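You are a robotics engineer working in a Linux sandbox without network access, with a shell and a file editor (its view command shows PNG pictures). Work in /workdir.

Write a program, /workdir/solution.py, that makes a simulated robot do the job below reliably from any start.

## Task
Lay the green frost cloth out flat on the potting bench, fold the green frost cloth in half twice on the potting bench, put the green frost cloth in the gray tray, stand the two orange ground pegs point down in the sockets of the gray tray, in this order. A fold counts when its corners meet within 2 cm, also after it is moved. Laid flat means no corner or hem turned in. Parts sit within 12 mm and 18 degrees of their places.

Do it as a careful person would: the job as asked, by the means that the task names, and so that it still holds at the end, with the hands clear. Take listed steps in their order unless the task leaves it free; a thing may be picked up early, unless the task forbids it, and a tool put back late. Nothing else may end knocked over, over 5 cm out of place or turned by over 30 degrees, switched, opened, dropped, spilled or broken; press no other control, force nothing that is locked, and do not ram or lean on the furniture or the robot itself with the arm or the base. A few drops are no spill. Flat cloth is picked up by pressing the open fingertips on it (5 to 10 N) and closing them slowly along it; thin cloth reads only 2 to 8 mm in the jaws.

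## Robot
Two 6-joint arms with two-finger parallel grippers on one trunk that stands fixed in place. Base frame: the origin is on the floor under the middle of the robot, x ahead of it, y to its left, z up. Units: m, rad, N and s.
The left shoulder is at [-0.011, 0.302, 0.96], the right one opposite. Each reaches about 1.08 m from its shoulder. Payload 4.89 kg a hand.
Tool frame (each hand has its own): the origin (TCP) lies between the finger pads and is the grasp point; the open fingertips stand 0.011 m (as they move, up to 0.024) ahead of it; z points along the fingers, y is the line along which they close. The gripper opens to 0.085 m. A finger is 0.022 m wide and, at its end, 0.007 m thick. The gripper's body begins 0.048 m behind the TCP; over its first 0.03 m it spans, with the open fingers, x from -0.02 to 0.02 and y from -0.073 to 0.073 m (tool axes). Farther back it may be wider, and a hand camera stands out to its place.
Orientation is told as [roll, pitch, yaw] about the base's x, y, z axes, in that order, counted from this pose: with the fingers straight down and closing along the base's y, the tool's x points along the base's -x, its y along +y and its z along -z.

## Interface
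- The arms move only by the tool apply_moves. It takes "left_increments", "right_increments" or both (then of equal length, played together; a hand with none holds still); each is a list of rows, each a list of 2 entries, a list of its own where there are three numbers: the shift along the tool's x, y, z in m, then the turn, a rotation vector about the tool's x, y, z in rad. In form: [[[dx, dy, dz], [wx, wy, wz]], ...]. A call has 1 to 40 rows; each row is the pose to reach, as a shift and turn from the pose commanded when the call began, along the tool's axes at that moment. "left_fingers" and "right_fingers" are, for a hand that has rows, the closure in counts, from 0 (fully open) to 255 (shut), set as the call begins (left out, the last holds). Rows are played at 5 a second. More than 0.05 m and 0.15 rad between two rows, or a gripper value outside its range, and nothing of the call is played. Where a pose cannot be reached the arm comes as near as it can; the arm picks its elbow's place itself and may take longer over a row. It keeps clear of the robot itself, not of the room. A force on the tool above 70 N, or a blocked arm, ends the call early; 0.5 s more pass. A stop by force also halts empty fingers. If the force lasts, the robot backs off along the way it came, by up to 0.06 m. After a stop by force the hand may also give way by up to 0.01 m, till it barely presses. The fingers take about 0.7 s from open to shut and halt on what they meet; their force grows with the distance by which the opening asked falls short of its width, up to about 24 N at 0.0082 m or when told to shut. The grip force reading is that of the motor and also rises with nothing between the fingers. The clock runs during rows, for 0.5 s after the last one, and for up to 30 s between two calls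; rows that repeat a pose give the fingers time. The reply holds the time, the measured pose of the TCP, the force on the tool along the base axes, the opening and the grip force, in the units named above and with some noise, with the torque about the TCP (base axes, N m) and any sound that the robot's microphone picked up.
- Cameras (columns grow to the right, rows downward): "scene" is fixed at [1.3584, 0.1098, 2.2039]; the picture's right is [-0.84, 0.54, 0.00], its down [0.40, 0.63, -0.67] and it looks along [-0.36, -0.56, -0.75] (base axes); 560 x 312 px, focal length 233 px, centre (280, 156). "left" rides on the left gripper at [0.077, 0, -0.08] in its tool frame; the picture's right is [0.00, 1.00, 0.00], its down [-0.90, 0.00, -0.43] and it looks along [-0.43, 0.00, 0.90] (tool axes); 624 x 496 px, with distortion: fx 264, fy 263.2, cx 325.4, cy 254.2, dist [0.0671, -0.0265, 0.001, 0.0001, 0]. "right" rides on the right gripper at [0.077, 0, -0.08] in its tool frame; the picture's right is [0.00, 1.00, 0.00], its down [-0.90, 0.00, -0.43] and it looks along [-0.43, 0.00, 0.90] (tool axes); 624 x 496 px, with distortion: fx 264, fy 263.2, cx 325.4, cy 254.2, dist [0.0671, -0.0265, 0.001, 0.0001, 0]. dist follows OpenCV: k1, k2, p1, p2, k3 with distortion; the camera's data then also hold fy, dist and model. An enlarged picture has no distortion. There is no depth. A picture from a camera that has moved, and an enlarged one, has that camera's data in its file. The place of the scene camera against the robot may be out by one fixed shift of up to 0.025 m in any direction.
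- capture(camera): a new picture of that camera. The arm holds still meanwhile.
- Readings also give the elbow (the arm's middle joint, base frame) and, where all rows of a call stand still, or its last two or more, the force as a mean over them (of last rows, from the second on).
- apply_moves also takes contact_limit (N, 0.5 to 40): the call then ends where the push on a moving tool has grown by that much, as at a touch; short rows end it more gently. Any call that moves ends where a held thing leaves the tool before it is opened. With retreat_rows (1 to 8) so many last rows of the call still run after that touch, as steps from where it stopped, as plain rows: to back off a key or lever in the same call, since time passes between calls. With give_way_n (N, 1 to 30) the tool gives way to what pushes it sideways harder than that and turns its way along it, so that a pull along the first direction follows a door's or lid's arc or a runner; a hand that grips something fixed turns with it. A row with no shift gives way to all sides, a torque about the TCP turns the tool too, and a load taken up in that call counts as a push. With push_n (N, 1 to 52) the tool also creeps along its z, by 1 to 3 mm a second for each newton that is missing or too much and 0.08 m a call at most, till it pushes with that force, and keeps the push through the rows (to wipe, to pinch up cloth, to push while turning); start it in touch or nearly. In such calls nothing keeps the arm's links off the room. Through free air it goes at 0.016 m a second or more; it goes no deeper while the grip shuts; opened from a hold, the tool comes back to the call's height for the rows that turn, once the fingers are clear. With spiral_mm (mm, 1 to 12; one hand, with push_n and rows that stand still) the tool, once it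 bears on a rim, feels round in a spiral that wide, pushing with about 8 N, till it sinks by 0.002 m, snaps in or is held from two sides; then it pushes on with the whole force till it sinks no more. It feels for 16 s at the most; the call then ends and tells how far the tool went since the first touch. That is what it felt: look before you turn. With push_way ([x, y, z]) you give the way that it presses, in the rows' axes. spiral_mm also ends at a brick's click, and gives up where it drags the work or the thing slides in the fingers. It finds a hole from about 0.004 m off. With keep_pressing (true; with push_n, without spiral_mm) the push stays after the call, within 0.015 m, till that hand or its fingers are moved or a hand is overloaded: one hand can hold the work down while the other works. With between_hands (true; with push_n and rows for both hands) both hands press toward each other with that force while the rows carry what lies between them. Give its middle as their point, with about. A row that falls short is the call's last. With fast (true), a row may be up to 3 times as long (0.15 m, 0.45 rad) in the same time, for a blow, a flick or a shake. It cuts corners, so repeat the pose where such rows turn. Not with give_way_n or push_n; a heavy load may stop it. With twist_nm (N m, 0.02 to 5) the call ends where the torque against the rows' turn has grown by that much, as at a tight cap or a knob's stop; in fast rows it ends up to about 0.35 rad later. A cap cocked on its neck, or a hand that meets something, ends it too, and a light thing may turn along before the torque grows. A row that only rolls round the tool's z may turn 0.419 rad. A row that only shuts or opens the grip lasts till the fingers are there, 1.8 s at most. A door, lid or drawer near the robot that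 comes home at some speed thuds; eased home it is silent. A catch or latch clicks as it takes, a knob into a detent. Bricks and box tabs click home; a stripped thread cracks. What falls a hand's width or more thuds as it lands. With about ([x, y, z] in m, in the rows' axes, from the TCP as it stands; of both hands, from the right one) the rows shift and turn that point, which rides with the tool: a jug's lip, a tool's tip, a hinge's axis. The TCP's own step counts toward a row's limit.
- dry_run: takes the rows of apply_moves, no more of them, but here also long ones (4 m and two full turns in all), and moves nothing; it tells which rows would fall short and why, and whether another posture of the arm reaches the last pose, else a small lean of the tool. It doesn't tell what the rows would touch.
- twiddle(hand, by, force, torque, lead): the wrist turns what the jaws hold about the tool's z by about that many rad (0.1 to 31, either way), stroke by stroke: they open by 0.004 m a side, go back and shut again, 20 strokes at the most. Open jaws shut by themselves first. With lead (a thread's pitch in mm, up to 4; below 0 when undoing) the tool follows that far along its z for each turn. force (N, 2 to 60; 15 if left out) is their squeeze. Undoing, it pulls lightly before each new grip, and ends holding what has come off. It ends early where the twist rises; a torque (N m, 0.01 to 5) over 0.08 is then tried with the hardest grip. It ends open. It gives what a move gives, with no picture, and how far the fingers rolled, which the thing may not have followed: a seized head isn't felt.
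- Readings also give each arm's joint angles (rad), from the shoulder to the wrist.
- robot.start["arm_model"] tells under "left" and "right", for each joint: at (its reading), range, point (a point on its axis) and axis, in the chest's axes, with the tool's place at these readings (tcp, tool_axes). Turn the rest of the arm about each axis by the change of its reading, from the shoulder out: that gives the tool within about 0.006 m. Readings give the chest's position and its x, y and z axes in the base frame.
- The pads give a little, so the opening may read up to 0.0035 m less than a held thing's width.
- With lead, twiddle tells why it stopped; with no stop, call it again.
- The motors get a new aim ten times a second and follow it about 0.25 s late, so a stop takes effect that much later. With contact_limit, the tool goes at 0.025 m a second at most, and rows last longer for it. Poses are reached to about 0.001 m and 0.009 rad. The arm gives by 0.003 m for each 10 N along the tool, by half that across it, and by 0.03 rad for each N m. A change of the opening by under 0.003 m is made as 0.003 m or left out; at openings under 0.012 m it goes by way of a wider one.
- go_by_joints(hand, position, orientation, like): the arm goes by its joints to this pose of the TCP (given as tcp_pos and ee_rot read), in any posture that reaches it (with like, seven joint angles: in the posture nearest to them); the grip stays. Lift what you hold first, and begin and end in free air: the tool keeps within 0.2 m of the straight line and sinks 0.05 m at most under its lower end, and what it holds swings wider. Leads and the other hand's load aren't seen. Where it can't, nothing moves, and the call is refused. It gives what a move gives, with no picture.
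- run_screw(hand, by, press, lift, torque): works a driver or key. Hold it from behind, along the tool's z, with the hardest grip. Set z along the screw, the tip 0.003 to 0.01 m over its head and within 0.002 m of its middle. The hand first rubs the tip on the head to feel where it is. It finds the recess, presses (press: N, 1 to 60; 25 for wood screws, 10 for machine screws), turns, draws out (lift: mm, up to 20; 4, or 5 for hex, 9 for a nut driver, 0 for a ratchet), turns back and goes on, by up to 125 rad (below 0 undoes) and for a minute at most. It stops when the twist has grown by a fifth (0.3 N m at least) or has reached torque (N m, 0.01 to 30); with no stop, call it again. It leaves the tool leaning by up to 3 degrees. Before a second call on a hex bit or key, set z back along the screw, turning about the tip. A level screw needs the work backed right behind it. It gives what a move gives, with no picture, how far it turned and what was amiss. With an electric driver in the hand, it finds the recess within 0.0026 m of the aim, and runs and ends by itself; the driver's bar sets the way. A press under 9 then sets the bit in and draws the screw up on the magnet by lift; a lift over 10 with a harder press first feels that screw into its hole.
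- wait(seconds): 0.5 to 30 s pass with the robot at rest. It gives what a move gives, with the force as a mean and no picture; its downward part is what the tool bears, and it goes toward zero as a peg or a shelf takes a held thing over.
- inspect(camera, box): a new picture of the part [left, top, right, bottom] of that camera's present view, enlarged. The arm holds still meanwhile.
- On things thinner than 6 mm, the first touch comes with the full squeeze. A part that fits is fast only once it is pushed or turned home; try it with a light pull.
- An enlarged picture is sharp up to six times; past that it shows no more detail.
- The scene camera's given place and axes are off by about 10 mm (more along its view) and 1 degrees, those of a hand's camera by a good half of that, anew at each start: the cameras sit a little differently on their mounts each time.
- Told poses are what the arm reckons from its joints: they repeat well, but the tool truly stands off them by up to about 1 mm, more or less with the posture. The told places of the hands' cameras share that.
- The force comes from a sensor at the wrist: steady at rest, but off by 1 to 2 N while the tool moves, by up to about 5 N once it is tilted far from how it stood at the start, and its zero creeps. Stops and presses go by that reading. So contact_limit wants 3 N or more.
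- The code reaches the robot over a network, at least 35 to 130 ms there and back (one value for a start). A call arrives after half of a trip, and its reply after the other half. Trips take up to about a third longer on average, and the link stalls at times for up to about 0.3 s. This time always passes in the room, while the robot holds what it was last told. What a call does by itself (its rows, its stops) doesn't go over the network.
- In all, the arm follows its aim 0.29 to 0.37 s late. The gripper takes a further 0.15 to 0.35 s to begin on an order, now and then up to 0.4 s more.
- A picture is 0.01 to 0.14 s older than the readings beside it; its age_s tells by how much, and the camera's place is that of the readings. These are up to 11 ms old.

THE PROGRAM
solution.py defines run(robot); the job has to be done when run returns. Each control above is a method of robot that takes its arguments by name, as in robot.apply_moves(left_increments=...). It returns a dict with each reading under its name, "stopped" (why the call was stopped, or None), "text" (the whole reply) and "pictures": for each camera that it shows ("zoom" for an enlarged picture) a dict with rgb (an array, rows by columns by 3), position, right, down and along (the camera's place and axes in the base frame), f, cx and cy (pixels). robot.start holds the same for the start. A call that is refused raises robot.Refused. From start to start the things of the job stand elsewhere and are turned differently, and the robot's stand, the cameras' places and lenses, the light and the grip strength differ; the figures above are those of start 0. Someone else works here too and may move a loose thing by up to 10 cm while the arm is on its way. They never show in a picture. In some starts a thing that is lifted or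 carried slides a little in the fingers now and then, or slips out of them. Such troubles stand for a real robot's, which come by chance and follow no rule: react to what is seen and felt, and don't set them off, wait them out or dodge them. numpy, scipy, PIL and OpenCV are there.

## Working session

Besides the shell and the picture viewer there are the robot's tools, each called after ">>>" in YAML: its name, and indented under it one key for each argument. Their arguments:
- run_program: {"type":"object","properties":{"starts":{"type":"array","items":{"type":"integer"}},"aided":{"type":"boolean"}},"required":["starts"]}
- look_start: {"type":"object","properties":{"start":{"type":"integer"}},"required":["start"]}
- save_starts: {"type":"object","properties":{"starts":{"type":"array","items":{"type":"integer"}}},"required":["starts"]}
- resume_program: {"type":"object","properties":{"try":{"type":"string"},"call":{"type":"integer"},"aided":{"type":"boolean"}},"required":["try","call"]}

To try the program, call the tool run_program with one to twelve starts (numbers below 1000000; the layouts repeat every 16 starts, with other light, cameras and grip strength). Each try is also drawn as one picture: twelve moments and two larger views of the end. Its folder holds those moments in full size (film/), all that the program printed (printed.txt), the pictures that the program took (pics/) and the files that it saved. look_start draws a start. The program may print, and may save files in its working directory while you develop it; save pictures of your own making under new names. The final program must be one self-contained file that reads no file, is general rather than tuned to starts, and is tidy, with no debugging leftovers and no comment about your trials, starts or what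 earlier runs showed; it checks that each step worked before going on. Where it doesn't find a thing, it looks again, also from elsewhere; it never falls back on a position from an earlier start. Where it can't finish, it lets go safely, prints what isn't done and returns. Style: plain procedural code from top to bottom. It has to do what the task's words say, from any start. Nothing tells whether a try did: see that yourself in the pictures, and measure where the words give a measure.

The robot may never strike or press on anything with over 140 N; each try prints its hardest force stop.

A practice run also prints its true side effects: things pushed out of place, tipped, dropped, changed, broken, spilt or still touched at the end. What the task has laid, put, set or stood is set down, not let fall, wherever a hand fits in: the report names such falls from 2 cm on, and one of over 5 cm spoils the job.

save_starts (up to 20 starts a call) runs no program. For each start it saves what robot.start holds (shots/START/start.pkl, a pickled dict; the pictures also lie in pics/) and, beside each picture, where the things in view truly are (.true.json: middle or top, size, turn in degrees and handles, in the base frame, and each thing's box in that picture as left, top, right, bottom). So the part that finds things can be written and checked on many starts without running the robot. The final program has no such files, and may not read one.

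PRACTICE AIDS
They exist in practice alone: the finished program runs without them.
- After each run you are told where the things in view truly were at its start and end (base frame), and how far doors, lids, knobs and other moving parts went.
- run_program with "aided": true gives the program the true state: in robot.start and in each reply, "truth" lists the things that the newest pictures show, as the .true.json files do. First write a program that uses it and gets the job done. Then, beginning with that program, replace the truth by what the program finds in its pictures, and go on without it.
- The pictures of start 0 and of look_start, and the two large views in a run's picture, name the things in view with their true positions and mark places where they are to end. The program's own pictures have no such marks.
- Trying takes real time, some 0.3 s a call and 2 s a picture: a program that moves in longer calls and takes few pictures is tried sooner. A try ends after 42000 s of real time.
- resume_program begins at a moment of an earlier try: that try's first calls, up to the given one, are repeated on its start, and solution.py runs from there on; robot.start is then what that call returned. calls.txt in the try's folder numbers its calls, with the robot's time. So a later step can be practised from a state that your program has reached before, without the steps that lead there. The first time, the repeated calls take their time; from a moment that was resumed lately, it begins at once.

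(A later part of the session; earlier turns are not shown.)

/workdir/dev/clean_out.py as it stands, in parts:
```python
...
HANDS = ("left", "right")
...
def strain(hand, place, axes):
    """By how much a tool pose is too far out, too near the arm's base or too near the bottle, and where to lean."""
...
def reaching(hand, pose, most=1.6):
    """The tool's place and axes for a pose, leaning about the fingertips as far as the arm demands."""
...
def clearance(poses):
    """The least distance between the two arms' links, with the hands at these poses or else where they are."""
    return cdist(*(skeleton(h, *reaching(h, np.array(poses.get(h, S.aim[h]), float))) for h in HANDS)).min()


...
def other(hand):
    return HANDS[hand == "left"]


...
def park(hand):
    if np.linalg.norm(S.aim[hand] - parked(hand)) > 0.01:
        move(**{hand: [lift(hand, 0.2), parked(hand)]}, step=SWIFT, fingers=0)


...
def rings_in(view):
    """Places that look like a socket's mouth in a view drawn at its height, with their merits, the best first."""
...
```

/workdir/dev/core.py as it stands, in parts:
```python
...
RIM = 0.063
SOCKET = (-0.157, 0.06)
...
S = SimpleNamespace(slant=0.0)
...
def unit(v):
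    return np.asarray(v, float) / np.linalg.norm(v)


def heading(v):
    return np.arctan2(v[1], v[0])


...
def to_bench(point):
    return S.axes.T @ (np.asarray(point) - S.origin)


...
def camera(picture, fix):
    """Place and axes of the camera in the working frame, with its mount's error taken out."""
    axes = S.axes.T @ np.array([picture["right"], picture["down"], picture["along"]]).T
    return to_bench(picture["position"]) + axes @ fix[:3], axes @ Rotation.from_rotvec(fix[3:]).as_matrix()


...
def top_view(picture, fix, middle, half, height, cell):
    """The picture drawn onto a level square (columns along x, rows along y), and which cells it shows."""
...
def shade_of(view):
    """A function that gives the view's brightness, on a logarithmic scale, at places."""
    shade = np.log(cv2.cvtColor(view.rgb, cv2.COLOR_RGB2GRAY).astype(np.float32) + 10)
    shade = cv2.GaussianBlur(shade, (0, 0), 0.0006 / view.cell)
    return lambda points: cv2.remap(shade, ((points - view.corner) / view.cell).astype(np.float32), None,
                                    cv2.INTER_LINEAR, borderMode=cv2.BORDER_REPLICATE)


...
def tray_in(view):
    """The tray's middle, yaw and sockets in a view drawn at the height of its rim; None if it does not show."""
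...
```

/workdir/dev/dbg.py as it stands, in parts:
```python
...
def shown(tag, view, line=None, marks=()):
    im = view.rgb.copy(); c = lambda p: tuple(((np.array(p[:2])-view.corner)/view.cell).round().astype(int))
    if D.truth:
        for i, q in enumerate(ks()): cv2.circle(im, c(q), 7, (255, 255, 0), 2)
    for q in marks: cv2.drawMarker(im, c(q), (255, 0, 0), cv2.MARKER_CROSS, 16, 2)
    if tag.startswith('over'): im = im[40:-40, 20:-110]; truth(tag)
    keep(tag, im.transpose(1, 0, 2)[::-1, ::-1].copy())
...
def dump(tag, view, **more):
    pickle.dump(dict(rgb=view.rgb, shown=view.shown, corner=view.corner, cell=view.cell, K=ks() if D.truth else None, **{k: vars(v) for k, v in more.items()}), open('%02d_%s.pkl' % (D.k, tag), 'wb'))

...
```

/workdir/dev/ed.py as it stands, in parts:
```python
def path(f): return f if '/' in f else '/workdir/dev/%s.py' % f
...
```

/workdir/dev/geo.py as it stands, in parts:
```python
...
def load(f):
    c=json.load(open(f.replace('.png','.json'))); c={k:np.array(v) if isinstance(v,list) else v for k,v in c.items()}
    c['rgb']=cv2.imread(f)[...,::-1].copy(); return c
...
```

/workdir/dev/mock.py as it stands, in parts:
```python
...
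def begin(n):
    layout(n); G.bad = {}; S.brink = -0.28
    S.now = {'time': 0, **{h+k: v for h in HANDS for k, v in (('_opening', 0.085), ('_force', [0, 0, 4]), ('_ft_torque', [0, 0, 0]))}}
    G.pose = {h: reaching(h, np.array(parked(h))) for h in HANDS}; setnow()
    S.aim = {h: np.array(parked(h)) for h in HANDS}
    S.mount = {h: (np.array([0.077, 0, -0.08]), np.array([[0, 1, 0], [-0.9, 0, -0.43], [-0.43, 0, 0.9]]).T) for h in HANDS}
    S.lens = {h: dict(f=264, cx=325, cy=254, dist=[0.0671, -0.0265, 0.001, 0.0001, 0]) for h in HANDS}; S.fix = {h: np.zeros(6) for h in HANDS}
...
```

```bash
cd /workdir; for r in 108 109; do for d in runs/${r}_start*; do if grep -q "slant" $d/log.txt; then echo $d; grep -E "peg grip|slant|seated|ring" $d/log.txt | cut -c1-130 | awk '{$1=""; print}' | tr '\n' '|' | sed 's/| peg grip/\n peg grip/g' | sed 's/\[[^]]*\] level/ level/' | cut -c1-330; echo; fi; done; done | head -90
```

```text
runs/108_start66
 peg grip left  level 0.0124 0.0111| slant 0.6 0.5000000000000002| ring 0.3 [0.0018 0.0018]| seated [-0.155 0.0632 0.0229] 0.0108
 peg grip left  level 0.0122 0.0111| slant 0.6 0.5100000000000002| ring 0.0 [0. 0.0042]| seated [-0.1579 -0.0549 0.0185] 0.0108|

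runs/108_start67
 peg grip left  level 0.0123 0.0112| slant 0.6 0.5500000000000003| ring 0.0 [0.0018 0.0006]| seated [-0.1425 0.0704 0.0175] 0.0108
 peg grip left  level 0.0123 0.0112| slant 0.6 0.4900000000000002| ring 0.0 [0.0024 0.0012]| seated [-0.1235 -0.0489 0.0193] 0.0108|

runs/108_start69
 peg grip left  level 0.0122 0.0109| slant 0.6 0.43000000000000016| ring 0.0 [0.0018 0.0012]| seated [-0.1553 0.0613 0.0215] 0.0109
 peg grip left  level 0.0122 0.0109| slant 0.6 0.6700000000000004| ring 0.0 [0.0036 0.0042]| seated [-0.1533 -0.0565 0.0192] 0.0109|

runs/108_start71
 peg grip left  level 0.0153 0.0
 peg grip left  level 0.0123 0.0109| slant 0.6 0.3500000000000001| ring 0.4 [0.0006 0.0012]| seated [-0.157 0.0619 0.0654] 0.0109| slant 0.4100000000000001 0.6200000000000001| ring 0.4 []| seated [-0.1554 0.0614 0.0202] 0.0109
 peg grip left  level 0.0122 0.0112| slant 0.6 0.6100000000000003| ring 0.0 [-0.0006 0.0042]| seated [-0.1566 -0.0566 0.0147] 0.0109|

runs/108_start73
 peg grip left  level 0.0123 0.0109| slant 0.6 0.5400000000000003| ring 0.0 [0.0018 0. ]| seated [-0.155 0.0608 0.0153] 0.0109
 peg grip right  level 0.0123 0.0109| slant 0.6 0.3800000000000001| ring 0.0 [0.0024 0. ]| seated [-0.1548 -0.0601 0.0645] 0.0109| slant 0.4400000000000001 0.37000000000000016| ring 0.0 [0. 0.]| seated [-0.1549 -0.061 0.0648] 0.0109| slant 0.43000000000000016 0.39000000000000024| ring 0.0 [0.0006 0.0006]| seated [-0.1544 -0.0597
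 peg grip right  level 0.0123 0.0112| slant 0.6 0.41000000000000014| ring 0.0 [0.0024 0. ]| seated [-0.1545 -0.0601 0.0644] 0.0109| slant 0.47000000000000014 0.41| ring 0.0 [0.0006 0. ]| seated [-0.1538 -0.0599 0.0641] 0.0109| slant 0.47 0.4099999999999998| ring 0.0 [0. 0.]| seated [-0.154 -0.0596 0.0644] 0.0109
 peg grip left  level 0.0122 0.0109| slant 0.6 0.4900000000000002| ring 0.0 [0.0012 0.0006]| seated [-0.1566 -0.0602 0.0173] 0.0109|

runs/108_start74
 peg grip left  level 0.0235 0.0364
 peg grip left  level 0.0121 0.0112| slant 0.6 0.5700000000000003| ring 0.9 [0. 0.0006]| seated [-0.1569 0.0608 0.0154] 0.0108
 peg grip left  level 0.0120 0.0108| slant 0.6 0.4500000000000002| ring 0.5 [-0.0018 0.0012]| seated [-0.1586 -0.0589 0.0215] 0.0108|

runs/108_start75
 peg grip left  level 0.0122 0.0107
 peg grip left  level 0.0120 0.0107| slant 0.6 0.44000000000000017| ring 1.5 [0. 0.0012]| seated [-0.1566 0.0613 0.026 ] 0.0107
 peg grip left  level -0.0010 0.0107| slant 0.6 0.6800000000000004| ring 1.0 [-0.0018 0.0048]| seated [-0.1581 -0.055 0.0124] 0.0107|

runs/108_start77
 peg grip left  level 0.0122 0.0108| slant 0.6 0.5100000000000002| ring 0.0 [0.0024 0. ]| seated [-0.1541 0.0605 0.0188] 0.0108
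 peg grip left  level 0.0122 0.0108| slant 0.6 0.4900000000000002| ring 0.0 [0.0042 0.0006]| seated [-0.152 -0.0599 0.0186] 0.0108|

runs/108_start78
 peg grip left  level 0.0122 0.0108| slant 0.6 0.4700000000000002| ring 0.0 [0.0024 0. ]| seated [-0.1549 0.0611 0.019 ] 0.0108
 peg grip left  level 0.0122 0.0108| slant 0.6 0.4800000000000002| ring 0.0 [0.0042 0.0024]| seated [-0.1535 -0.0573 0.0186] 0.0108|

runs/108_start79
 peg grip left  level 0.0124 0.0112| slant 0.6 0.5000000000000002| ring 0.9 [0.0012 0.0012]| seated [-0.1562 0.0617 0.0179] 0.0109
 peg grip left  level 0.0123 0.0
 peg grip right  level 0.0129 0.0112| slant 0.6 0.5500000000000003| ring 0.0 [0.0006 0.0042]| seated [-0.1566 -0.056 0.0157] 0.0109|

runs/109_start107
 peg grip left  level 0.0115 0.0108
 peg grip left  level 0.0117 0.0108| slant 0.6 0.5200000000000002| ring 1.5 [-0.0006 0.0012]| seated [-0.1574 0.0618 0.0183] 0.0108
 peg grip left  level -0.0018 0.0112| slant 0.6 0.4900000000000002| ring 1.0 [-0.0018 0.003 ]| seated [-0.1584 -0.0575 0.0174] 0.0108|

runs/109_start112
 peg grip left  level 0.0123 0.0108| slant 0.6 0.5800000000000003| ring 0.0 [0.0018 0.0012]| seated [-0.1558 0.0613 0.0191] 0.0108
 peg grip right  level 0.0121 0.0108| slant 0.6 0.4900000000000002| ring 0.0 [0.0018 0.0036]| seated [-0.1555 -0.058 0.0205] 0.0108|

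runs/109_start113
 peg grip right  level 0.0117 0.0108| slant 0.6 0.4900000000000002| ring 0.0 [0.0012 0.0006]| seated [-0.1555 0.0617 0.0171] 0.0108
 peg grip right  level 0.0119 0.0108| slant 0.6 0.3800000000000001| ring 0.0 [0.0018 0.0012]| seated [-0.1553 -0.0591 0.065 ] 0.0108| slant 0.4400000000000001 0.38000000000000017| ring 0.0 [0.0006 0. ]| seated [-0.1544 -0.0593 0.0652] 0.0108| slant 0.4400000000000001 0.37000000000000016| ring 0.0 [0. 0.]| seated [-0.1542 -0.0588
 peg grip right  level 0.0120 0.0108| slant 0.6 0.40000000000000013| ring 0.0 [0.0024 0.0012]| seated [-0.1546 -0.0583 0.0646] 0.0108| slant 0.46000000000000013 0.36999999999999994| ring 0.0 [0. 0.]| seated [-0.1545 -0.059 0.0644] 0.0108| slant 0.42999999999999994 0.41| ring 0.0 [0.0006 0. ]| seated [-0.1543 -0.0585 0.0647] 0.01
 peg grip left  level 0.0119 0.0112| slant 0.6 0.5000000000000002| ring 0.0 [0.0024 0.0012]| seated [-0.1546 -0.0585 0.0174] 0.0108|

runs/109_start80
 peg grip left  level 0.0121 0.0108| slant 0.6 0.5200000000000002| ring 0.0 [0.0006 0.0012]| seated [-0.1559 0.0614 0.0183] 0.0108
 peg grip right  level 0.0113 0.0108| slant 0.6 0.5000000000000002| ring 0.0 [-0.0024 0.0036]| seated [-0.1587 -0.0572 0.0164] 0.0108|

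runs/109_start81
 peg grip right  level 0.0113 0.0112| slant 0.6 0.4900000000000002| ring 0.0 [-0.0012 0.0012]| seated [-0.1583 0.0625 0.0162] 0.0107
 peg grip right  level 0.0114 0.0112| slant 0.6 0.5800000000000003| ring 0.0 [-0.0024 0.0042]| seated [-0.1599 -0.0559 0.0143] 0.0112|

runs/109_start84
 peg grip left  level 0.0124 0.0112| slant 0.6 0.4900000000000002| ring 0.4 [0.0006 0.0006]| seated [-0.1556 0.0619 0.0184] 0.0108
 peg grip left  level 0.0123 0.0108| slant 0.6 0.6000000000000003| ring 0.0 [0.0018 0.0042]| seated [-0.1551 -0.0563 0.016 ] 0.0108|

runs/109_start88
 peg grip left  level 0.0123 0.0112| slant 0.6 0.43000000000000016| ring 0.8 [0.0012 0.0018]| seated [-0.1551 0.062 0.0654] 0.0109| slant 0.49000000000000016 0.4699999999999999| ring 0.8 [0. 0.]| seated [-0.1559 0.0621 0.0654] 0.0109| slant 0.49000000000000016 0.44999999999999996| ring 0.8 [0.0006 0. ]| seated [-0.1543 0.0619 0.
 peg grip left  level 0.0122 0.0109| slant 0.6 0.43000000000000016| ring 0.8 [0.0012 0.0018]| seated [-0.1557 0.0623 0.065 ] 0.0109| slant 0.49000000000000016 0.4699999999999999| ring 0.8 [0. 0.0006]| seated [-0.155 0.0623 0.0652] 0.0109| slant 0.49000000000000016 0.45999999999999996| ring 0.8 [0.0006 0. ]| seated [-0.1532 0.062
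 peg grip left  level 0.0123 0.0109| slant 0.6 0.4600000000000002| ring 0.8 [0.0012 0.003 ]| seated [-0.156 0.0627 0.0651] 0.0109| slant 0.5200000000000002 0.4600000000000005| ring 0.8 [0.0006 0. ]| seated [-0.1541 0.0634 0.0654] 0.0109| slant 0.5200000000000002 0.4500000000000005| ring 0.8 [0.0006 0. ]| seated [-0.154 0.0634 0.
 peg grip left  level 0.0121 0.0109| slant 0.6 0.44000000000000017| ring 0.8 [0.0018 0.0024]| seated [-0.1548 0.062 0.0652] 0.0109| slant 0.5000000000000002 0.46| ring 0.8 [0. 0.0006]| seated [-0.156 0.0626 0.0651] 0.0109| slant 0.5000000000000002 0.48| ring 0.8 [ 0. -0.0006]| seated [-0.1546 0.0618 0.0649] 0.0109
 peg grip left  level 0.0125 0.0109| slant 0.6 0.6300000000000003| ring 0.8 [0.0018 0.003 ]| seated [-0.1546 0.0618 0.0152] 0.0109
 peg grip left  level 0.0125 0.0109| slant 0.6 0.4700000000000002| ring 0.4 [0.0018 0.0042]| seated [-0.155 -0.0564 0.0194] 0.0109|

runs/109_start89
 peg grip left  level 0.0121 0.0
 peg grip left  level 0.0121 0.0111| slant 0.6 0.33000000000000007| ring 0.0 [0.0024 0. ]| seated [-0.1545 0.0604 0.0678] 0.0107| slant 0.39000000000000007 0.32000000000000006| ring 0.0 [0.0012 0. ]| seated [-0.1521 0.0594 0.0625] 0.0107| slant 0.38000000000000006 0.34| ring 0.0 [-0.0012 0. ]| seated [-0.1534 0.0602 0.0625] 0.01
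 peg grip left  level 0.0123 0.0107| slant 0.6 0.5000000000000002| ring 0.0 [ 0. -0.0006]| seated [-0.1565 0.0594 0.0171] 0.0107
 peg grip right  level 0.0122 0.0111| slant 0.6 0.42000000000000015| ring 0.0 [0.0018 0. ]| seated [-0.1556 -0.061 0.0645] 0.0107| slant 0.48000000000000015 0.38999999999999996| ring 0.0 [0. 0.]| seated [-0.1554 -0.0611 0.0647] 0.0107| slant 0.44999999999999996 0.41000000000000003| ring 0.0 [0.0006 0. ]| seated [-0.1549 -0.0605 

runs/109_start91
 peg grip left  level 0.0120 0.0108
 peg grip left  level 0.0120 0.0108| slant 0.6 0.5800000000000003| ring 1.5 [0. 0.0012]| seated [-0.1568 0.0611 0.0166] 0.0108
```

```bash
cd /workdir; cat > dev/t31.py <<'E'
import sys,glob; sys.path.insert(0,'dev')
from core import *
from geo import load
S.origin=np.array([0.7141,0.2017,0.7997]); S.axes=Rotation.from_euler('z',0.33).as_matrix()
fix=np.array([3.2,-6,3.4,.9,2.7,-.8])/1000
ims=[]
for n in (817,821,822,824,831,834,836):
    p=load('runs/109_start84/pics/%03d_zoom.png'%n)
    e=camera(p,fix)[0]
    v=top_view(p,fix,(-0.1,0),0.2,RIM,0.0007)
    r=tray_in(v)
    print(n,e.round(3),r and (r.middle.round(3),round(r.yaw,2),round(r.merit,2)))
E
python3 dev/t31.py; ls runs/109_start84/pics | grep png | wc -l; grep -n "1[34][0-9][0-9] " runs/109_start84/log.txt | tail -22 | cut -c1-200; ls runs/109_start84/pics | grep png | tail -12 | tr '\n' ' '
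```

```text
817 [ 0.781 -0.871  1.513] (array([-0.025,  0.025]), np.float64(-0.34), np.float32(1.45))
821 [-0.167 -0.102  0.182] None
822 [-0.319 -0.337  0.275] None
824 [ 0.781 -0.871  1.513] None
831 [-0.262 -0.385  0.514] None
834 [-0.189  0.068  0.317] (array([ 0.028, -0.037]), np.float64(-0.89), np.float32(0.94))
836 [-0.461 -0.144  0.199] None
147
182: 1398    scooped 0.0028 k0(3,0,-17) k1(1,0,-16)
183: 1408    pinch right 0.012 0.0024 k1 166 p4 p9
184: 1414 hang open 0.05 [[-201,-230,492],[-201,-237,496],[-187,-282,43],[-197,-284,47]]
185: 1414 span 0.154 [(0.0024, 'k0(6,-1,-18) k1(-2,0,-16)'), (0.0024, '')]
186: 1426    by left [-0.126 -0.15   0.183] -0.2813 0.0231
187: 1426    by right [-0.195 -0.424  0.269] -0.2784 0.0214
188: 1426 look 0.039 juts 0.021 K [[-181,-242,160],[-187,-249,163],[-305,-287,-7],[-306,-290,-3]] d [ 10. 211.   5. 211.]
189: 1429 rel open 0.25 [[-296,-284,24],[-301,-292,25],[-306,-286,-4],[-308,-287,0]]
190: 1429    in k0(7,-1,-18) k1(-3,0,-17) k2(1,-26,-4) k3(-1,-24,-7) | 
191: 1442 over open 0.25 [[-308,-284,-2],[-308,-291,7],[-305,-286,-8],[-307,-287,-4]]
192: 1442 FOLD box [[-310,-288],[-81,-258],[-82,-451],[-289,-470]] sides [230. 193. 208. 183.] gaps [1, 4, 2, 0] dent 10 area 0.251
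193: 1442 F2 K [[-308,-284,-2],[-308,-291,7],[-305,-286,-8],[-307,-287,-4]] max3 16 max2 7
194: 1450    scoop left [-0.296 -0.3  ] beyond 0.016 0.9 0.0 1.0
195: 1450    before K [[-308,-284,-2],[-308,-291,7],[-305,-286,-8],[-307,-287,-4]] d [11. 16.  5.  4.]
196: 1472    scooped 0.0044 k0(-3,-1,-25) k1(0,-2,-22) k2(-3,1,-16) k3(-1,1,-21)
197: 1483 hung open 0.09 [[14,419,398],[14,421,393],[13,418,389],[14,418,393]]
198: 1483 hung K [[14,419,398],[14,421,393],[13,418,389],[14,418,393]] max3 9 max2 3
199: 1483    in 0.0044 k0(-1,0,-26) k1(-2,-2,-21) k2(-1,2,-17) k3(-1,1,-21)
200: 1492 RESULT True
201: 1496 tray K [[-156,152,5],[-155,162,13],[-154,155,1],[-156,154,3]] max3 14 max2 10
202: 1496 TRAY box [[-193,337],[-10,411],[7,189],[-152,159]] sides [197. 223. 162. 183.] gaps [30, 12, 2, 1] dent 24 area 0.207
203: 1496 VERDICT False
856_zoom.png 861_zoom.png 863_zoom.png 865_zoom.png 867_zoom.png 876_left.png 877_zoom.png 883_zoom.png 885_zoom.png 894_left.png 895_zoom.png 902_zoom.png 
```

```bash
cd /workdir; cat >> dev/t31.py <<'E'
p=load('runs/109_start84/pics/834_zoom.png')
v=top_view(p,fix,(-0.1,0),0.2,RIM,0.0007)
print([(a.round(3).tolist(),round(float(b),2)) for a,b in rings_in(v)[:6]])
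im=v.rgb[::-1].copy()
cv2.imwrite('dev/m.png',cv2.cvtColor(np.hstack([im,cv2.resize(p['rgb'],(im.shape[0],im.shape[0]))]),cv2.COLOR_RGB2BGR))
E
python3 dev/t31.py | tail -1
```

```text
[([-0.168, -0.007], 1.0), ([-0.166, 0.016], 0.85), ([-0.161, -0.059], 0.77), ([-0.119, 0.046], 0.74), ([-0.091, 0.146], 0.7), ([-0.2, 0.169], 0.69)]
```

View /workdir/dev/m.png

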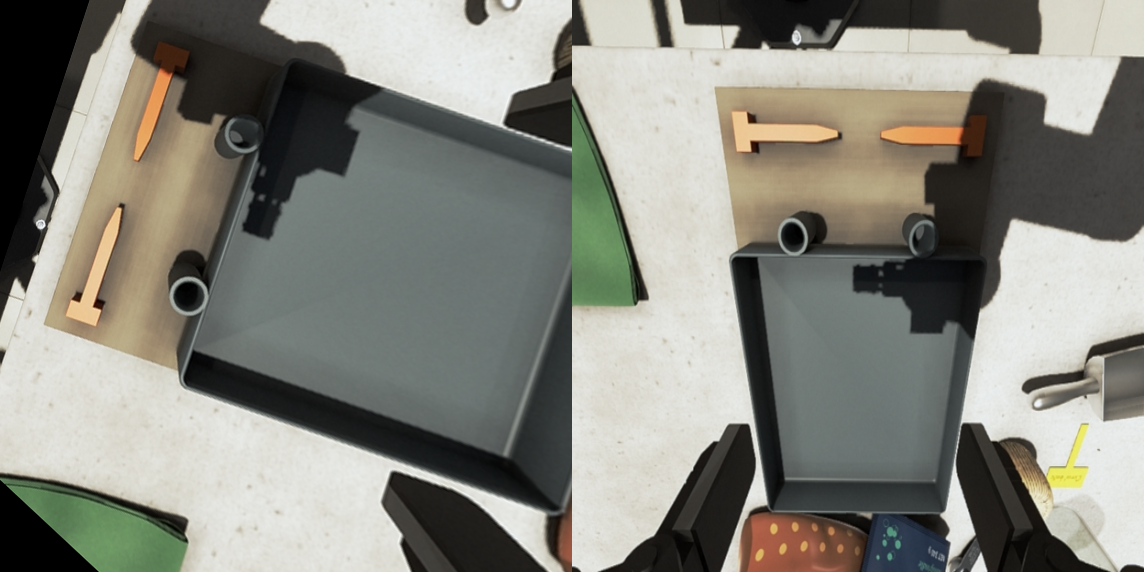

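```bash
cd /workdir; sed -i "s/'z',0.33)/'z',np.radians(0.33))/" dev/t31.py; cat >> dev/t31.py <<'E'
print([(a.round(3).tolist(),round(float(b),2)) for a,b in rings_in(v)])
E
python3 dev/t31.py | tail -4; grep -n "frame" dev/dbg.py
```

```text
834 [-0.201  0.004  0.317] (array([-0.154,  0.221]), np.float64(2.06), np.float32(1.0))
836 [-0.391 -0.283  0.199] None
[([-0.157, -0.061], 1.0), ([-0.163, -0.038], 0.85), ([-0.133, -0.107], 0.78), ([-0.128, 0.004], 0.75), ([-0.03, 0.193], 0.72), ([-0.133, 0.109], 0.7)]
[([-0.157, -0.061], 1.0), ([-0.163, -0.038], 0.85), ([-0.133, -0.107], 0.78), ([-0.128, 0.004], 0.75), ([-0.03, 0.193], 0.72), ([-0.133, 0.109], 0.7), ([-0.243, 0.097], 0.67), ([-0.154, -0.038], 0.67), ([0.089, -0.105], 0.64), ([-0.092, 0.112], 0.61), ([-0.273, 0.124], 0.6), ([0.028, -0.138], 0.6), ([-0.133, 0.097], 0.58), ([0.022, 0.133], 0.57), ([-0.132, 0.034], 0.55), ([-0.06, 0.112], 0.55), ([-0.053, 0.112], 0.55), ([-0.037, 0.112], 0.55), ([-0.01, 0.111], 0.54), ([-0.003, 0.111], 0.54), ([-0.198, 0.066], 0.54), ([0.08, -0.105], 0.54), ([-0.016, 0.111], 0.54), ([-0.134, 0.054], 0.54), ([-0.026, 0.112], 0.54)]
46:        S.lens, S.fix, S.mount = c['lens'], c['fix'], c['mount']; set_frame(c['origin'], c['yaw']); S.brink = c.get('brink') or -0.2845; S.tray = SimpleNamespace(middle=np.zeros(2), yaw=0.0)
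52:    note('frame', S.origin.round(4), np.degrees(heading(S.axes[:, 0])).round(2))
```

```bash
cd /workdir; cat > dev/t32.py <<'E'
import sys,glob,re,json,pickle,os; sys.path.insert(0,'dev')
from core import *
from geo import load
out=[]
for d in sorted(glob.glob('runs/*_start*')):
    if not os.path.exists(d+'/log.txt'): continue
    t=open(d+'/log.txt').read(3000)
    m=re.search(r'frame \[([^]]*)\] (\S+)',t); f=re.search(r'fix left \[([^]]*)\]',t)
    if not (m and f): continue
    S.origin=np.array(m.group(1).split(),float); S.axes=Rotation.from_euler('z',np.radians(float(m.group(2)))).as_matrix()
    fix=np.array(f.group(1).split(),float)/1000
    for j in sorted(glob.glob(d+'/pics/*_zoom.json')):
        e=to_bench(json.load(open(j))['position'])
        if min(np.linalg.norm(e-np.array(q)) for q in ((-0.2,0,0.32),(-0.17,0.06,0.36),(-0.25,-0.05,0.42)))<0.03:
            out.append((j,S.origin,S.axes,fix,e))
print(len(out), len({o[0].split('/')[1].split('start')[1] for o in out}))
pickle.dump(out,open('dev/traypics.pkl','wb'))
print([(o[0][5:20],o[4].round(2).tolist()) for o in out if o[4][2]>0.345])
E
python3 dev/t32.py
```

```text
29 8
[]
```

```bash
cd /workdir; for r in $(ls runs | cut -c1-3 | uniq); do n=$(ls runs/${r}_start*/pics 2>/dev/null | grep -c zoom.json); echo -n "$r:$n "; done; echo; head -5 runs/108_start66/log.txt | cut -c1-150; ls runs/108_start66/pics | grep json | tr '\n' ' ' | cut -c1-900; df -h /workdir | tail -1; python3 -c "
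import pickle
print([o[0][5:-10] for o in pickle.load(open('dev/traypics.pkl','rb'))])"
```

```text
002:0 003:0 004:0 005:0 006:0 007:0 008:0 009:0 010:0 011:0 012:0 013:0 014:0 015:0 016:0 017:0 018:0 019:0 020:0 021:0 022:0 023:0 024:0 025:0 026:0 027:0 028:0 029:0 030:0 031:0 032:0 033:0 034:0 035:0 036:0 037:0 038:0 039:0 040:0 041:0 042:0 043:0 044:0 045:0 046:0 047:0 048:0 049:0 050:0 051:0 052:0 053:0 054:0 055:0 056:0 057:0 058:0 059:0 060:0 061:0 062:0 063:0 064:0 065:0 066:0 067:0 068:0 069:0 070:0 071:0 072:0 073:0 074:0 075:0 076:0 077:0 078:0 079:0 080:0 081:0 082:0 083:0 084:0 085:0 086:0 087:0 088:0 089:0 091:0 094:0 095:0 096:0 097:0 098:0 099:0 100:0 101:0 102:0 103:0 105:0 106:0 107:0 108:0 109:1403 
   34 fix left [ 2.7  1.8  1.3 -3.  -6.9 -0.2]
   34 fix right [ 2.1 -5.3 -6.4  3.3 -1.6 -3.4]
   44 brink -0.2849 [-0.4, -0.2, 0.2]
   46 frame [0.7639 0.2501 0.7998] 0.33
   52 over open 0.21 [[-199,-328,1],[-275,-438,6],[-94,-539,1],[-48,-423,1]]
/dev/vda        252G  3.6G   78G   5% /
['109_start107/pics/027', '109_start107/pics/580', '109_start107/pics/821', '109_start112/pics/026', '109_start112/pics/769', '109_start80/pics/026', '109_start80/pics/646', '109_start80/pics/676', '109_start84/pics/026', '109_start84/pics/252', '109_start84/pics/497', '109_start84/pics/834', '109_start84/pics/863', '109_start88/pics/026', '109_start88/pics/257', '109_start88/pics/615', '109_start88/pics/643', '109_start91/pics/027', '109_start91/pics/345', '109_start91/pics/735', '109_start91/pics/778', '109_start92/pics/026', '109_start92/pics/489', '109_start92/pics/798', '109_start92/pics/825', '109_start96/pics/026', '109_start96/pics/310', '109_start96/pics/721', '109_start96/pics/831']ls: cannot access 'runs/108_start66/pics': No such file or directory
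```

```bash
cd /workdir; cat > dev/t32.py <<'E'
import sys,glob,re,json,pickle,os; sys.path.insert(0,'dev')
from core import *
from geo import load
out=[]
for d in sorted(glob.glob('runs/109_start*')):
    t=open(d+'/log.txt').read(3000)
    m=re.search(r'frame \[([^]]*)\] (\S+)',t); f=re.search(r'fix left \[([^]]*)\]',t)
    S.origin=np.array(m.group(1).split(),float); S.axes=Rotation.from_euler('z',np.radians(float(m.group(2)))).as_matrix()
    fix=np.array(f.group(1).split(),float)/1000
    for j in sorted(glob.glob(d+'/pics/*_zoom.json')):
        e=to_bench(json.load(open(j))['position'])
        if abs(e[1])<0.07 and 0.22<e[2]<0.45 and -0.4<e[0]<-0.1:
            p=load(j[:-4]+'png'); v=top_view(p,fix,(-0.1,0),0.2,RIM,0.0007)
            if v.shown.mean()>0.6: out.append((j[14:-10],e,v))
print(len(out),[(o[0].replace('/pics',''),o[1].round(2).tolist()) for o in out])
pickle.dump(out,open('dev/traypics.pkl','wb'))
tiles=[]
for n,e,v in out:
    t=[]
    for s in (1,-1):
        c=((np.array([-0.157,0.06*s])-v.corner)/v.cell).astype(int)
        t.append(v.rgb[c[1]-36:c[1]+36,c[0]-36:c[0]+36])
    tiles.append(np.hstack(t+[np.zeros((72,4,3),np.uint8)]))
while len(tiles)%8: tiles.append(tiles[0]*0)
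cv2.imwrite('dev/m.png',np.vstack([np.hstack(tiles[i:i+8]) for i in range(0,len(tiles),8)])[...,::-1])
E
python3 dev/t32.py | cut -c1-1500
```

```text
93 [('107/027', [-0.2, -0.0, 0.32]), ('107/580', [-0.2, -0.0, 0.32]), ('107/821', [-0.2, -0.0, 0.32]), ('107/823', [-0.26, 0.0, 0.36]), ('107/837', [-0.26, -0.0, 0.36]), ('107/857', [-0.26, -0.0, 0.36]), ('107/877', [-0.26, 0.0, 0.36]), ('112/026', [-0.2, 0.0, 0.32]), ('112/769', [-0.2, 0.0, 0.32]), ('112/771', [-0.26, -0.0, 0.36]), ('112/789', [-0.26, -0.0, 0.36]), ('112/810', [-0.26, 0.0, 0.36]), ('113/026', [-0.22, -0.01, 0.28]), ('113/370', [-0.23, -0.0, 0.29]), ('113/770', [-0.23, -0.0, 0.29]), ('113/772', [-0.28, -0.0, 0.34]), ('113/793', [-0.28, -0.0, 0.34]), ('113/825', [-0.28, -0.0, 0.34]), ('113/858', [-0.28, -0.0, 0.34]), ('113/877', [-0.28, -0.0, 0.34]), ('80/026', [-0.2, -0.0, 0.32]), ('80/646', [-0.2, -0.0, 0.32]), ('80/673', [-0.15, 0.0, 0.4]), ('80/676', [-0.2, -0.0, 0.32]), ('80/678', [-0.26, 0.0, 0.36]), ('80/697', [-0.26, -0.0, 0.36]), ('80/717', [-0.26, -0.0, 0.36]), ('81/026', [-0.23, 0.01, 0.29]), ('81/813', [-0.23, 0.0, 0.29]), ('81/842', [-0.23, -0.0, 0.28]), ('81/844', [-0.28, 0.0, 0.34]), ('81/865', [-0.28, -0.0, 0.34]), ('81/885', [-0.28, -0.0, 0.34]), ('84/026', [-0.19, -0.01, 0.32]), ('84/252', [-0.2, -0.0, 0.32]), ('84/497', [-0.2, -0.0, 0.32]), ('84/834', [-0.2, 0.0, 0.32]), ('84/863', [-0.2, -0.0, 0.32]), ('84/865', [-0.26, -0.0, 0.36]), ('84/883', [-0.26, -0.0, 0.36]), ('84/902', [-0.26, -0.0, 0.36]), ('88/026', [-0.19, -0.0, 0.32]), ('88/257', [-0.2, -0.0, 0.32]), ('88/615', [-0.2, 0.0, 0.32]), ('88/643', [-0.2, -0.0, 0.32]), ('88/645', [-0.2
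```

View /workdir/dev/m.png

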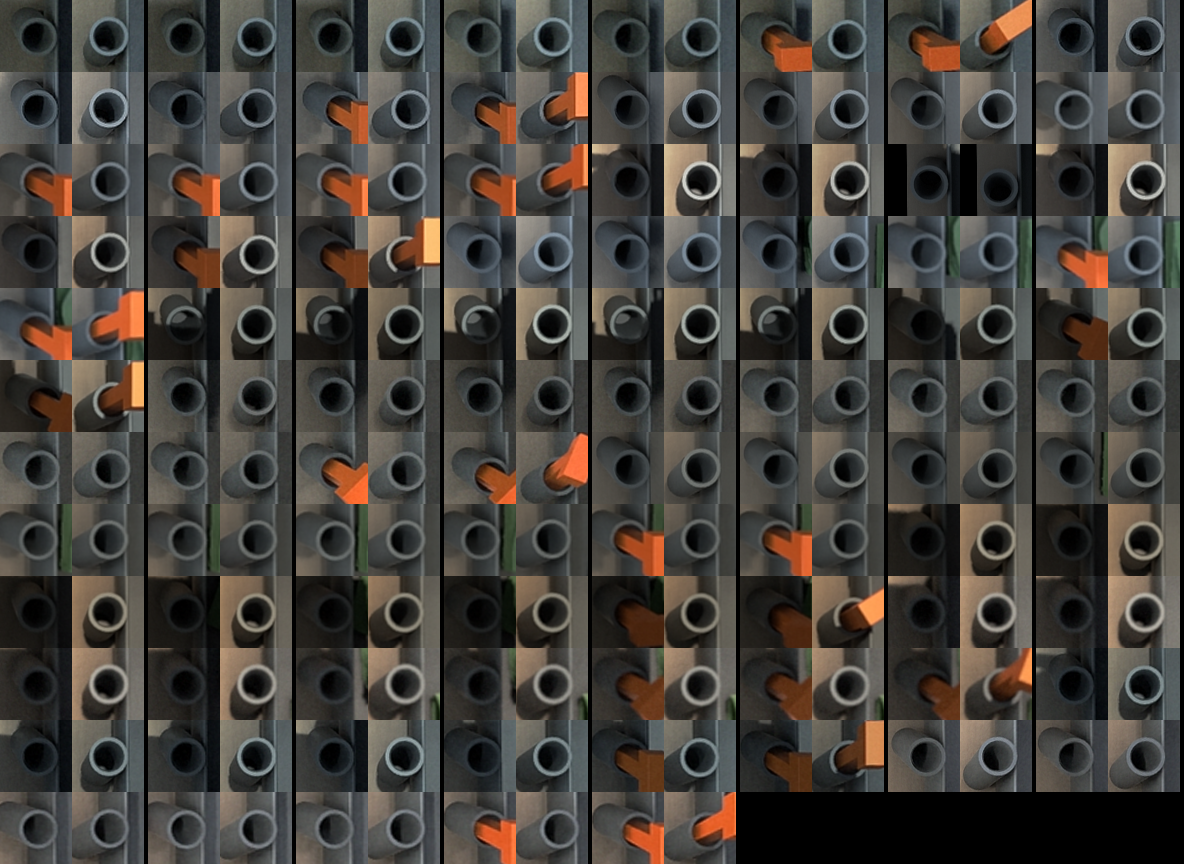

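```bash
cd /workdir; cat > dev/t33.py <<'E'
import sys,pickle; sys.path.insert(0,'dev')
from core import *
def fits(view):
    at, rings, out = shade_of(view), rings_in(view), []
    for left, lm in rings:
        for right, rm in rings:
            if abs(np.linalg.norm(left - right) - 2 * SOCKET[1]) < 0.006:
                across = unit(left - right); ahead = np.array([across[1], -across[0]])
                middle = (left + right) / 2 - SOCKET[0] * ahead
                walls = middle + np.array([np.outer(np.linspace(-0.13, 0.0, 30), ahead) + side * 0.122 * across for side in (1, -1)])
                rim = np.tanh(np.ptp([at(walls + shift * across) for shift in np.linspace(-0.004, 0.004, 7)], axis=0) / 0.3)
                out.append((min(lm,rm),rim.mean(1).min(),middle,heading(ahead)))
    return out
o=[]
for n,e,v in pickle.load(open('dev/traypics.pkl','rb')):
    F=fits(v)
    T=[f for f in F if np.linalg.norm(f[2])<0.01 and abs(f[3])<0.05]
    B=[f for f in F if not(np.linalg.norm(f[2])<0.01 and abs(f[3])<0.05) and np.linalg.norm(f[2])<0.13 and abs(f[3])<0.5]
    g=lambda L: '%.2f+%.2f'%max(L,key=lambda f:f[0]+f[1])[:2] if L else '-'
    o.append('%s T%s F%s'%(n,g(T),g(B)))
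print(' | '.join(o).replace('0.','.'))
E
python3 dev/t33.py
```

```text
107/pics/027 T.99+.96 F.58+.48 | 107/pics/580 T.99+.98 F.58+.46 | 107/pics/821 T.99+.98 F.57+.49 | 107/pics/823 T.97+1.00 F- | 107/pics/837 T.97+1.00 F- | 107/pics/857 T- F- | 107/pics/877 T- F- | 112/pics/026 T.99+1.00 F.66+.24 | 112/pics/769 T.99+.98 F.57+.69 | 112/pics/771 T.98+.89 F.51+.23 | 112/pics/789 T.65+.89 F- | 112/pics/810 T.63+.92 F- | 113/pics/026 T.98+1.00 F.48+.07 | 113/pics/370 T.98+1.00 F.48+.07 | 113/pics/770 T.98+1.00 F.47+.10 | 113/pics/772 T.98+1.00 F.58+.52 | 113/pics/793 T.62+1.00 F.57+.52 | 113/pics/825 T.64+1.00 F.59+.52 | 113/pics/858 T.63+1.00 F.56+.52 | 113/pics/877 T.60+1.00 F.55+.23 | 80/pics/026 T.99+.98 F.72+.21 | 80/pics/646 T.99+.96 F.72+.22 | 80/pics/673 T.99+1.00 F- | 80/pics/676 T.99+.98 F.71+.22 | 80/pics/678 T.98+1.00 F- | 80/pics/697 T- F- | 80/pics/717 T- F.62+.22 | 81/pics/026 T.97+1.00 F.65+.01 | 81/pics/813 T.97+1.00 F- | 81/pics/842 T.96+1.00 F.53+.46 | 81/pics/844 T.98+1.00 F- | 81/pics/865 T.59+1.00 F- | 81/pics/885 T.59+1.00 F.59+.31 | 84/pics/026 T.83+1.00 F.61+.24 | 84/pics/252 T.69+1.00 F- | 84/pics/497 T.71+1.00 F.59+.28 | 84/pics/834 T- F.54+.06 | 84/pics/863 T.85+1.00 F.56+.09 | 84/pics/865 T.99+1.00 F- | 84/pics/883 T.59+1.00 F- | 84/pics/902 T.58+1.00 F- | 88/pics/026 T.99+1.00 F.59+.11 | 88/pics/257 T.99+.99 F- | 88/pics/615 T.99+1.00 F- | 88/pics/643 T.99+1.00 F- | 88/pics/645 T.98+1.00 F- | 88/pics/676 T.98+1.00 F- | 88/pics/707 T.98+1.00 F- | 88/pics/738 T.98+1.00 F- | 88/pics/768 T.98+1.00 F- | 88/pics/787 T.54+1.00 F- | 88/pics/805 T- F- | 89/pics/026 T.97+1.00 F- | 89/pics/408 T.97+1.00 F- | 89/pics/801 T.97+1.00 F- | 89/pics/831 T.97+1.00 F- | 89/pics/833 T.98+1.00 F.58+.15 | 89/pics/843 T.98+1.00 F.58+.16 | 89/pics/855 T.98+1.00 F.57+.16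 | 89/pics/886 T.99+1.00 F.60+.14 | 89/pics/904 T.63+1.00 F.58+.16 | 89/pics/937 T.63+1.00 F.57+.16 | 91/pics/027 T.99+.96 F.73+.14 | 91/pics/345 T.99+.98 F.61+.27 | 91/pics/735 T.99+.99 F- | 91/pics/778 T.99+.96 F.71+.15 | 91/pics/780 T.99+.99 F- | 91/pics/795 T.99+.99 F- | 91/pics/814 T- F- | 91/pics/835 T- F.62+.45 | 92/pics/026 T.99+1.00 F.75+.12 | 92/pics/489 T.99+1.00 F.78+.16 | 92/pics/798 T.99+1.00 F.62+.23 | 92/pics/825 T.99+1.00 F.64+.41 | 92/pics/827 T.98+1.00 F- | 92/pics/858 T.97+1.00 F.65+.33 | 92/pics/876 T- F.64+.25 | 92/pics/907 T- F.63+.23 | 92/pics/925 T- F- | 96/pics/026 T.99+1.00 F- | 96/pics/310 T.99+1.00 F.60+.40 | 96/pics/721 T.99+1.00 F.71+.23 | 96/pics/831 T.99+1.00 F.72+.21 | 96/pics/833 T.98+1.00 F- | 96/pics/851 T- F- | 96/pics/872 T- F.64+.28 | 97/pics/027 T.97+1.00 F- | 97/pics/565 T.97+1.00 F- | 97/pics/567 T.97+1.00 F- | 97/pics/580 T.97+1.00 F- | 97/pics/592 T.97+1.00 F- | 97/pics/611 T- F- | 97/pics/632 T- F-
```

```bash
cd /workdir; sed -n 1,30p dev/mock2.py | cut -c1-220; grep -n -E "SHORT|STOP" runs/109_start97/log.txt | cut -c1-330 | tail -5; grep -h -E "SHORT" runs/10[89]_start*/log.txt | grep -c "other arm"; grep -E "SHORT" runs/10[89]_start*/log.txt | grep "other arm" | cut -c6-200 | head -20
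```

```text
exec(open('/workdir/dev/mock.py').read().split("if __name__")[0])
snap = lambda h: {'rgb': 0}
oblique = boxed = dump = lambda *a, **k: None
D.v2 = 1
truth = lambda *a: r.append(('eye', camera(lens_now('left'), S.fix['left'])[0].round(2).tolist(), project(lens_now('left'), S.fix['left'], np.array([[-0.28, -0.2, 0], [0.14, -0.15, 0], [0.14, -0.3, 0]])).round().astype(i
can_go = lambda *a: True
slide0 = slide
def slide(hand, start, shift):
    ok = slide0(hand, start, shift); r.append(('slide', ok, start.round(2).tolist(), shift.round(3).tolist()))
    if ok: G.poly = np.array(G.poly) + shift * np.array([[0.3], [1], [1], [0.3]]); G.poly[:, 0] = np.maximum(G.poly[:, 0], -0.288)
    return ok
import re
for n in map(int, sys.argv[1:]):
    begin(n); D.thick = 0; r = []
    pinch0 = globals().setdefault("pinch0", pinch); pinch = lambda h, hold, *a: (r.append((h[0], round(hold.yaw, 1), hold.tilt, hold.spot.round(2).tolist())), pinch0(h, hold, *a))[1]
    note = lambda *a: r.append(' '.join(map(str, a))) if re.search('no stance|unseen|scoop$' + '|by' * (len(sys.argv) < 4), str(a[0])) else None
    G.poly = rect(-0.235, 0.139, -0.633, -0.18); line = overview(); G.bad = {}; G.spans = [0.425]; r.append(first_fold(line))
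    y = scooping_line(); G.poly = rect(S.brink - 0.023, S.brink + 0.164, y - LONG, y); G.spans = [0.16]; D.thick = 1; r.append(second_fold())
    y = min(y, -0.245); G.poly = rect(S.brink - 0.023, S.brink + 0.203, y - 0.187, y); r.append(into_tray()); G.poly = rect(-0.113, 0.113, -0.093, 0.093); r.append(lies_in_tray()); 
    report(n, re.sub(r' +', ' ', str(r)).replace('np.float64', ''))
55:  662   STOP stopped in row 3 (right hand): the held thing left the tool; the commanded pose is now the measured one
57:  676   STOP stopped in row 1 (right hand): the held thing left the tool; the commanded pose is now the measured one
58:  684   STOP stopped in row 3 (right hand): the held thing left the tool; the commanded pose is now the measured one
83:  969   STOP stopped in row 5 (right hand): the held thing left the tool; the commanded pose is now the measured one
84:  975   SHORT {'left': (array([-0.31, -0.27,  0.4 ]), array([-0.17, -0.24,  0.56,  0.  ]))} []
0
```

```bash
cd /workdir; sed -n 80,90p runs/109_start97/log.txt | cut -c1-250; grep -n "SHORT" dev/dbg.py | cut -c1-400; awk '$2>=966 && $2<=995' runs/109_start97/calls.txt | cut -c1-200; cat > dev/t34.py <<'E'
exec(open('/workdir/dev/mock.py').read().split("if __name__")[0])
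for n in (0,1,9,11,5):
    begin(n)
    for hand in HANDS:
        park(other(hand))
        print(n,hand,[(y,z,round(clearance({hand:(-0.17,y,z,0,0,0)}),3),round(strain(hand,*reaching(hand,np.array([-0.17,y,z,0,0,0])))[0],3)) for y in (-0.33,-0.28,-0.24,-0.2) for z in (0.56,)]).__class__ if 0 else print(n,hand,str([(y,round(clearance({hand:(-0.17,y,z,0,0,0)}),3),round(strain(hand,*reaching(hand,np.array([-0.17,y,z,0,0,0])))[0],3)) for y in (-0.33,-0.28,-0.24,-0.2) for z in (0.56,)]).replace('np.float64',''))
E
python3 dev/t34.py
```

```text
  947    pinch right 0.016 0.0019 k0 22 p3 p5 6 7 7 10 7
  964 span 0.320 [(0.0025, 'k1 36', -147), (0.0019, 'k0 22', -90)] [4.3, -0.2, -0.2]
  964 hang open 0.07 [[-171,-535,474],[-163,-218,466],[-79,-234,53],[-165,-509,26]]
  969   STOP stopped in row 5 (right hand): the held thing left the tool; the commanded pose is now the measured one
  975   SHORT {'left': (array([-0.31, -0.27,  0.4 ]), array([-0.17, -0.24,  0.56,  0.  ]))} []
  989 over open 0.22 [[-407,-325,-799],[-413,-292,-799],[-280,-296,-799],[-378,-124,-799]]
  991 over open 0.22 [[-407,-325,-799],[-413,-292,-799],[-280,-296,-799],[-378,-124,-799]]
  991 area 0.03
  994 tray K [[-407,-325,-799],[-413,-292,-799],[-280,-296,-799],[-378,-124,-799]] max3 203 max2 203
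  994 UNFINISHED the cloth lies out of reach
 1004 heads [np.float64(0.0), np.float64(0.0)]
21:    if not ok and not S.now['stopped']: note('  SHORT', {h: (tool(h)[0].round(2), np.array(k[h][-1])) for h in HANDS if h in k}, [l for l in D.text.split('\n') if 'row' in l or 'reach' in l][:2])
88:    note(tag, 'box', str((b * 1000).round().astype(int).tolist()).replace(' ', ''), 'sides', (np.linalg.norm(b - np.roll(b, -1, 0), axis=1) * 1000).round(), 'gaps', [round(k.gap * 1000) for k in c], 'dent %.0f' % (dent_of(line) * 1000), 'area %.3f' % (area_of(line) / SHORT / LONG))
494 966.9 s apply_moves
495 968.7 s apply_moves
496 972.5 s apply_moves
497 974.1 s apply_moves
498 975.4 s apply_moves
499 979.2 s apply_moves
500 981.4 s apply_moves
501 982.8 s apply_moves
502 986.4 s apply_moves
503 988.8 s apply_moves
504 988.9 s inspect
505 990.8 s apply_moves
506 991.0 s inspect
507 993.5 s apply_moves
508 993.6 s inspect
0 left [(-0.33, (0.346), (-0.001)), (-0.28, (0.375), (-0.005)), (-0.24, (0.399), (-0.002)), (-0.2, (0.423), (-0.006))]
0 right [(-0.33, (0.59), (-0.001)), (-0.28, (0.574), (-0.005)), (-0.24, (0.565), (-0.001)), (-0.2, (0.552), (-0.003))]
1 left [(-0.33, (0.109), (-0.001)), (-0.28, (0.149), (-0.003)), (-0.24, (0.181), (-0.004)), (-0.2, (0.215), (-0.002))]
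1 right [(-0.33, (0.577), (-0.125)), (-0.28, (0.579), (-0.115)), (-0.24, (0.579), (-0.105)), (-0.2, (0.578), (-0.093))]
9 left [(-0.33, (0.145), (-0.001)), (-0.28, (0.183), (-0.001)), (-0.24, (0.213), (-0.002)), (-0.2, (0.242), (-0.003))]
9 right [(-0.33, (0.579), (-0.102)), (-0.28, (0.577), (-0.086)), (-0.24, (0.575), (-0.071)), (-0.2, (0.573), (-0.055))]
11 left [(-0.33, (0.371), (-0.041)), (-0.28, (0.397), (-0.063)), (-0.24, (0.42), (-0.079)), (-0.2, (0.446), (-0.094))]
11 right [(-0.33, (0.401), (-0.067)), (-0.28, (0.355), (-0.045)), (-0.24, (0.318), (-0.026)), (-0.2, (0.282), (-0.005))]
5 left [(-0.33, (0.458), (-0.005)), (-0.28, (0.503), (-0.004)), (-0.24, (0.534), (-0.004)), (-0.2, (0.554), (-0.003))]
5 right [(-0.33, (0.638), (-0.003)), (-0.28, (0.629), (-0.006)), (-0.24, (0.614), (-0.001)), (-0.2, (0.605), (-0.003))]
```

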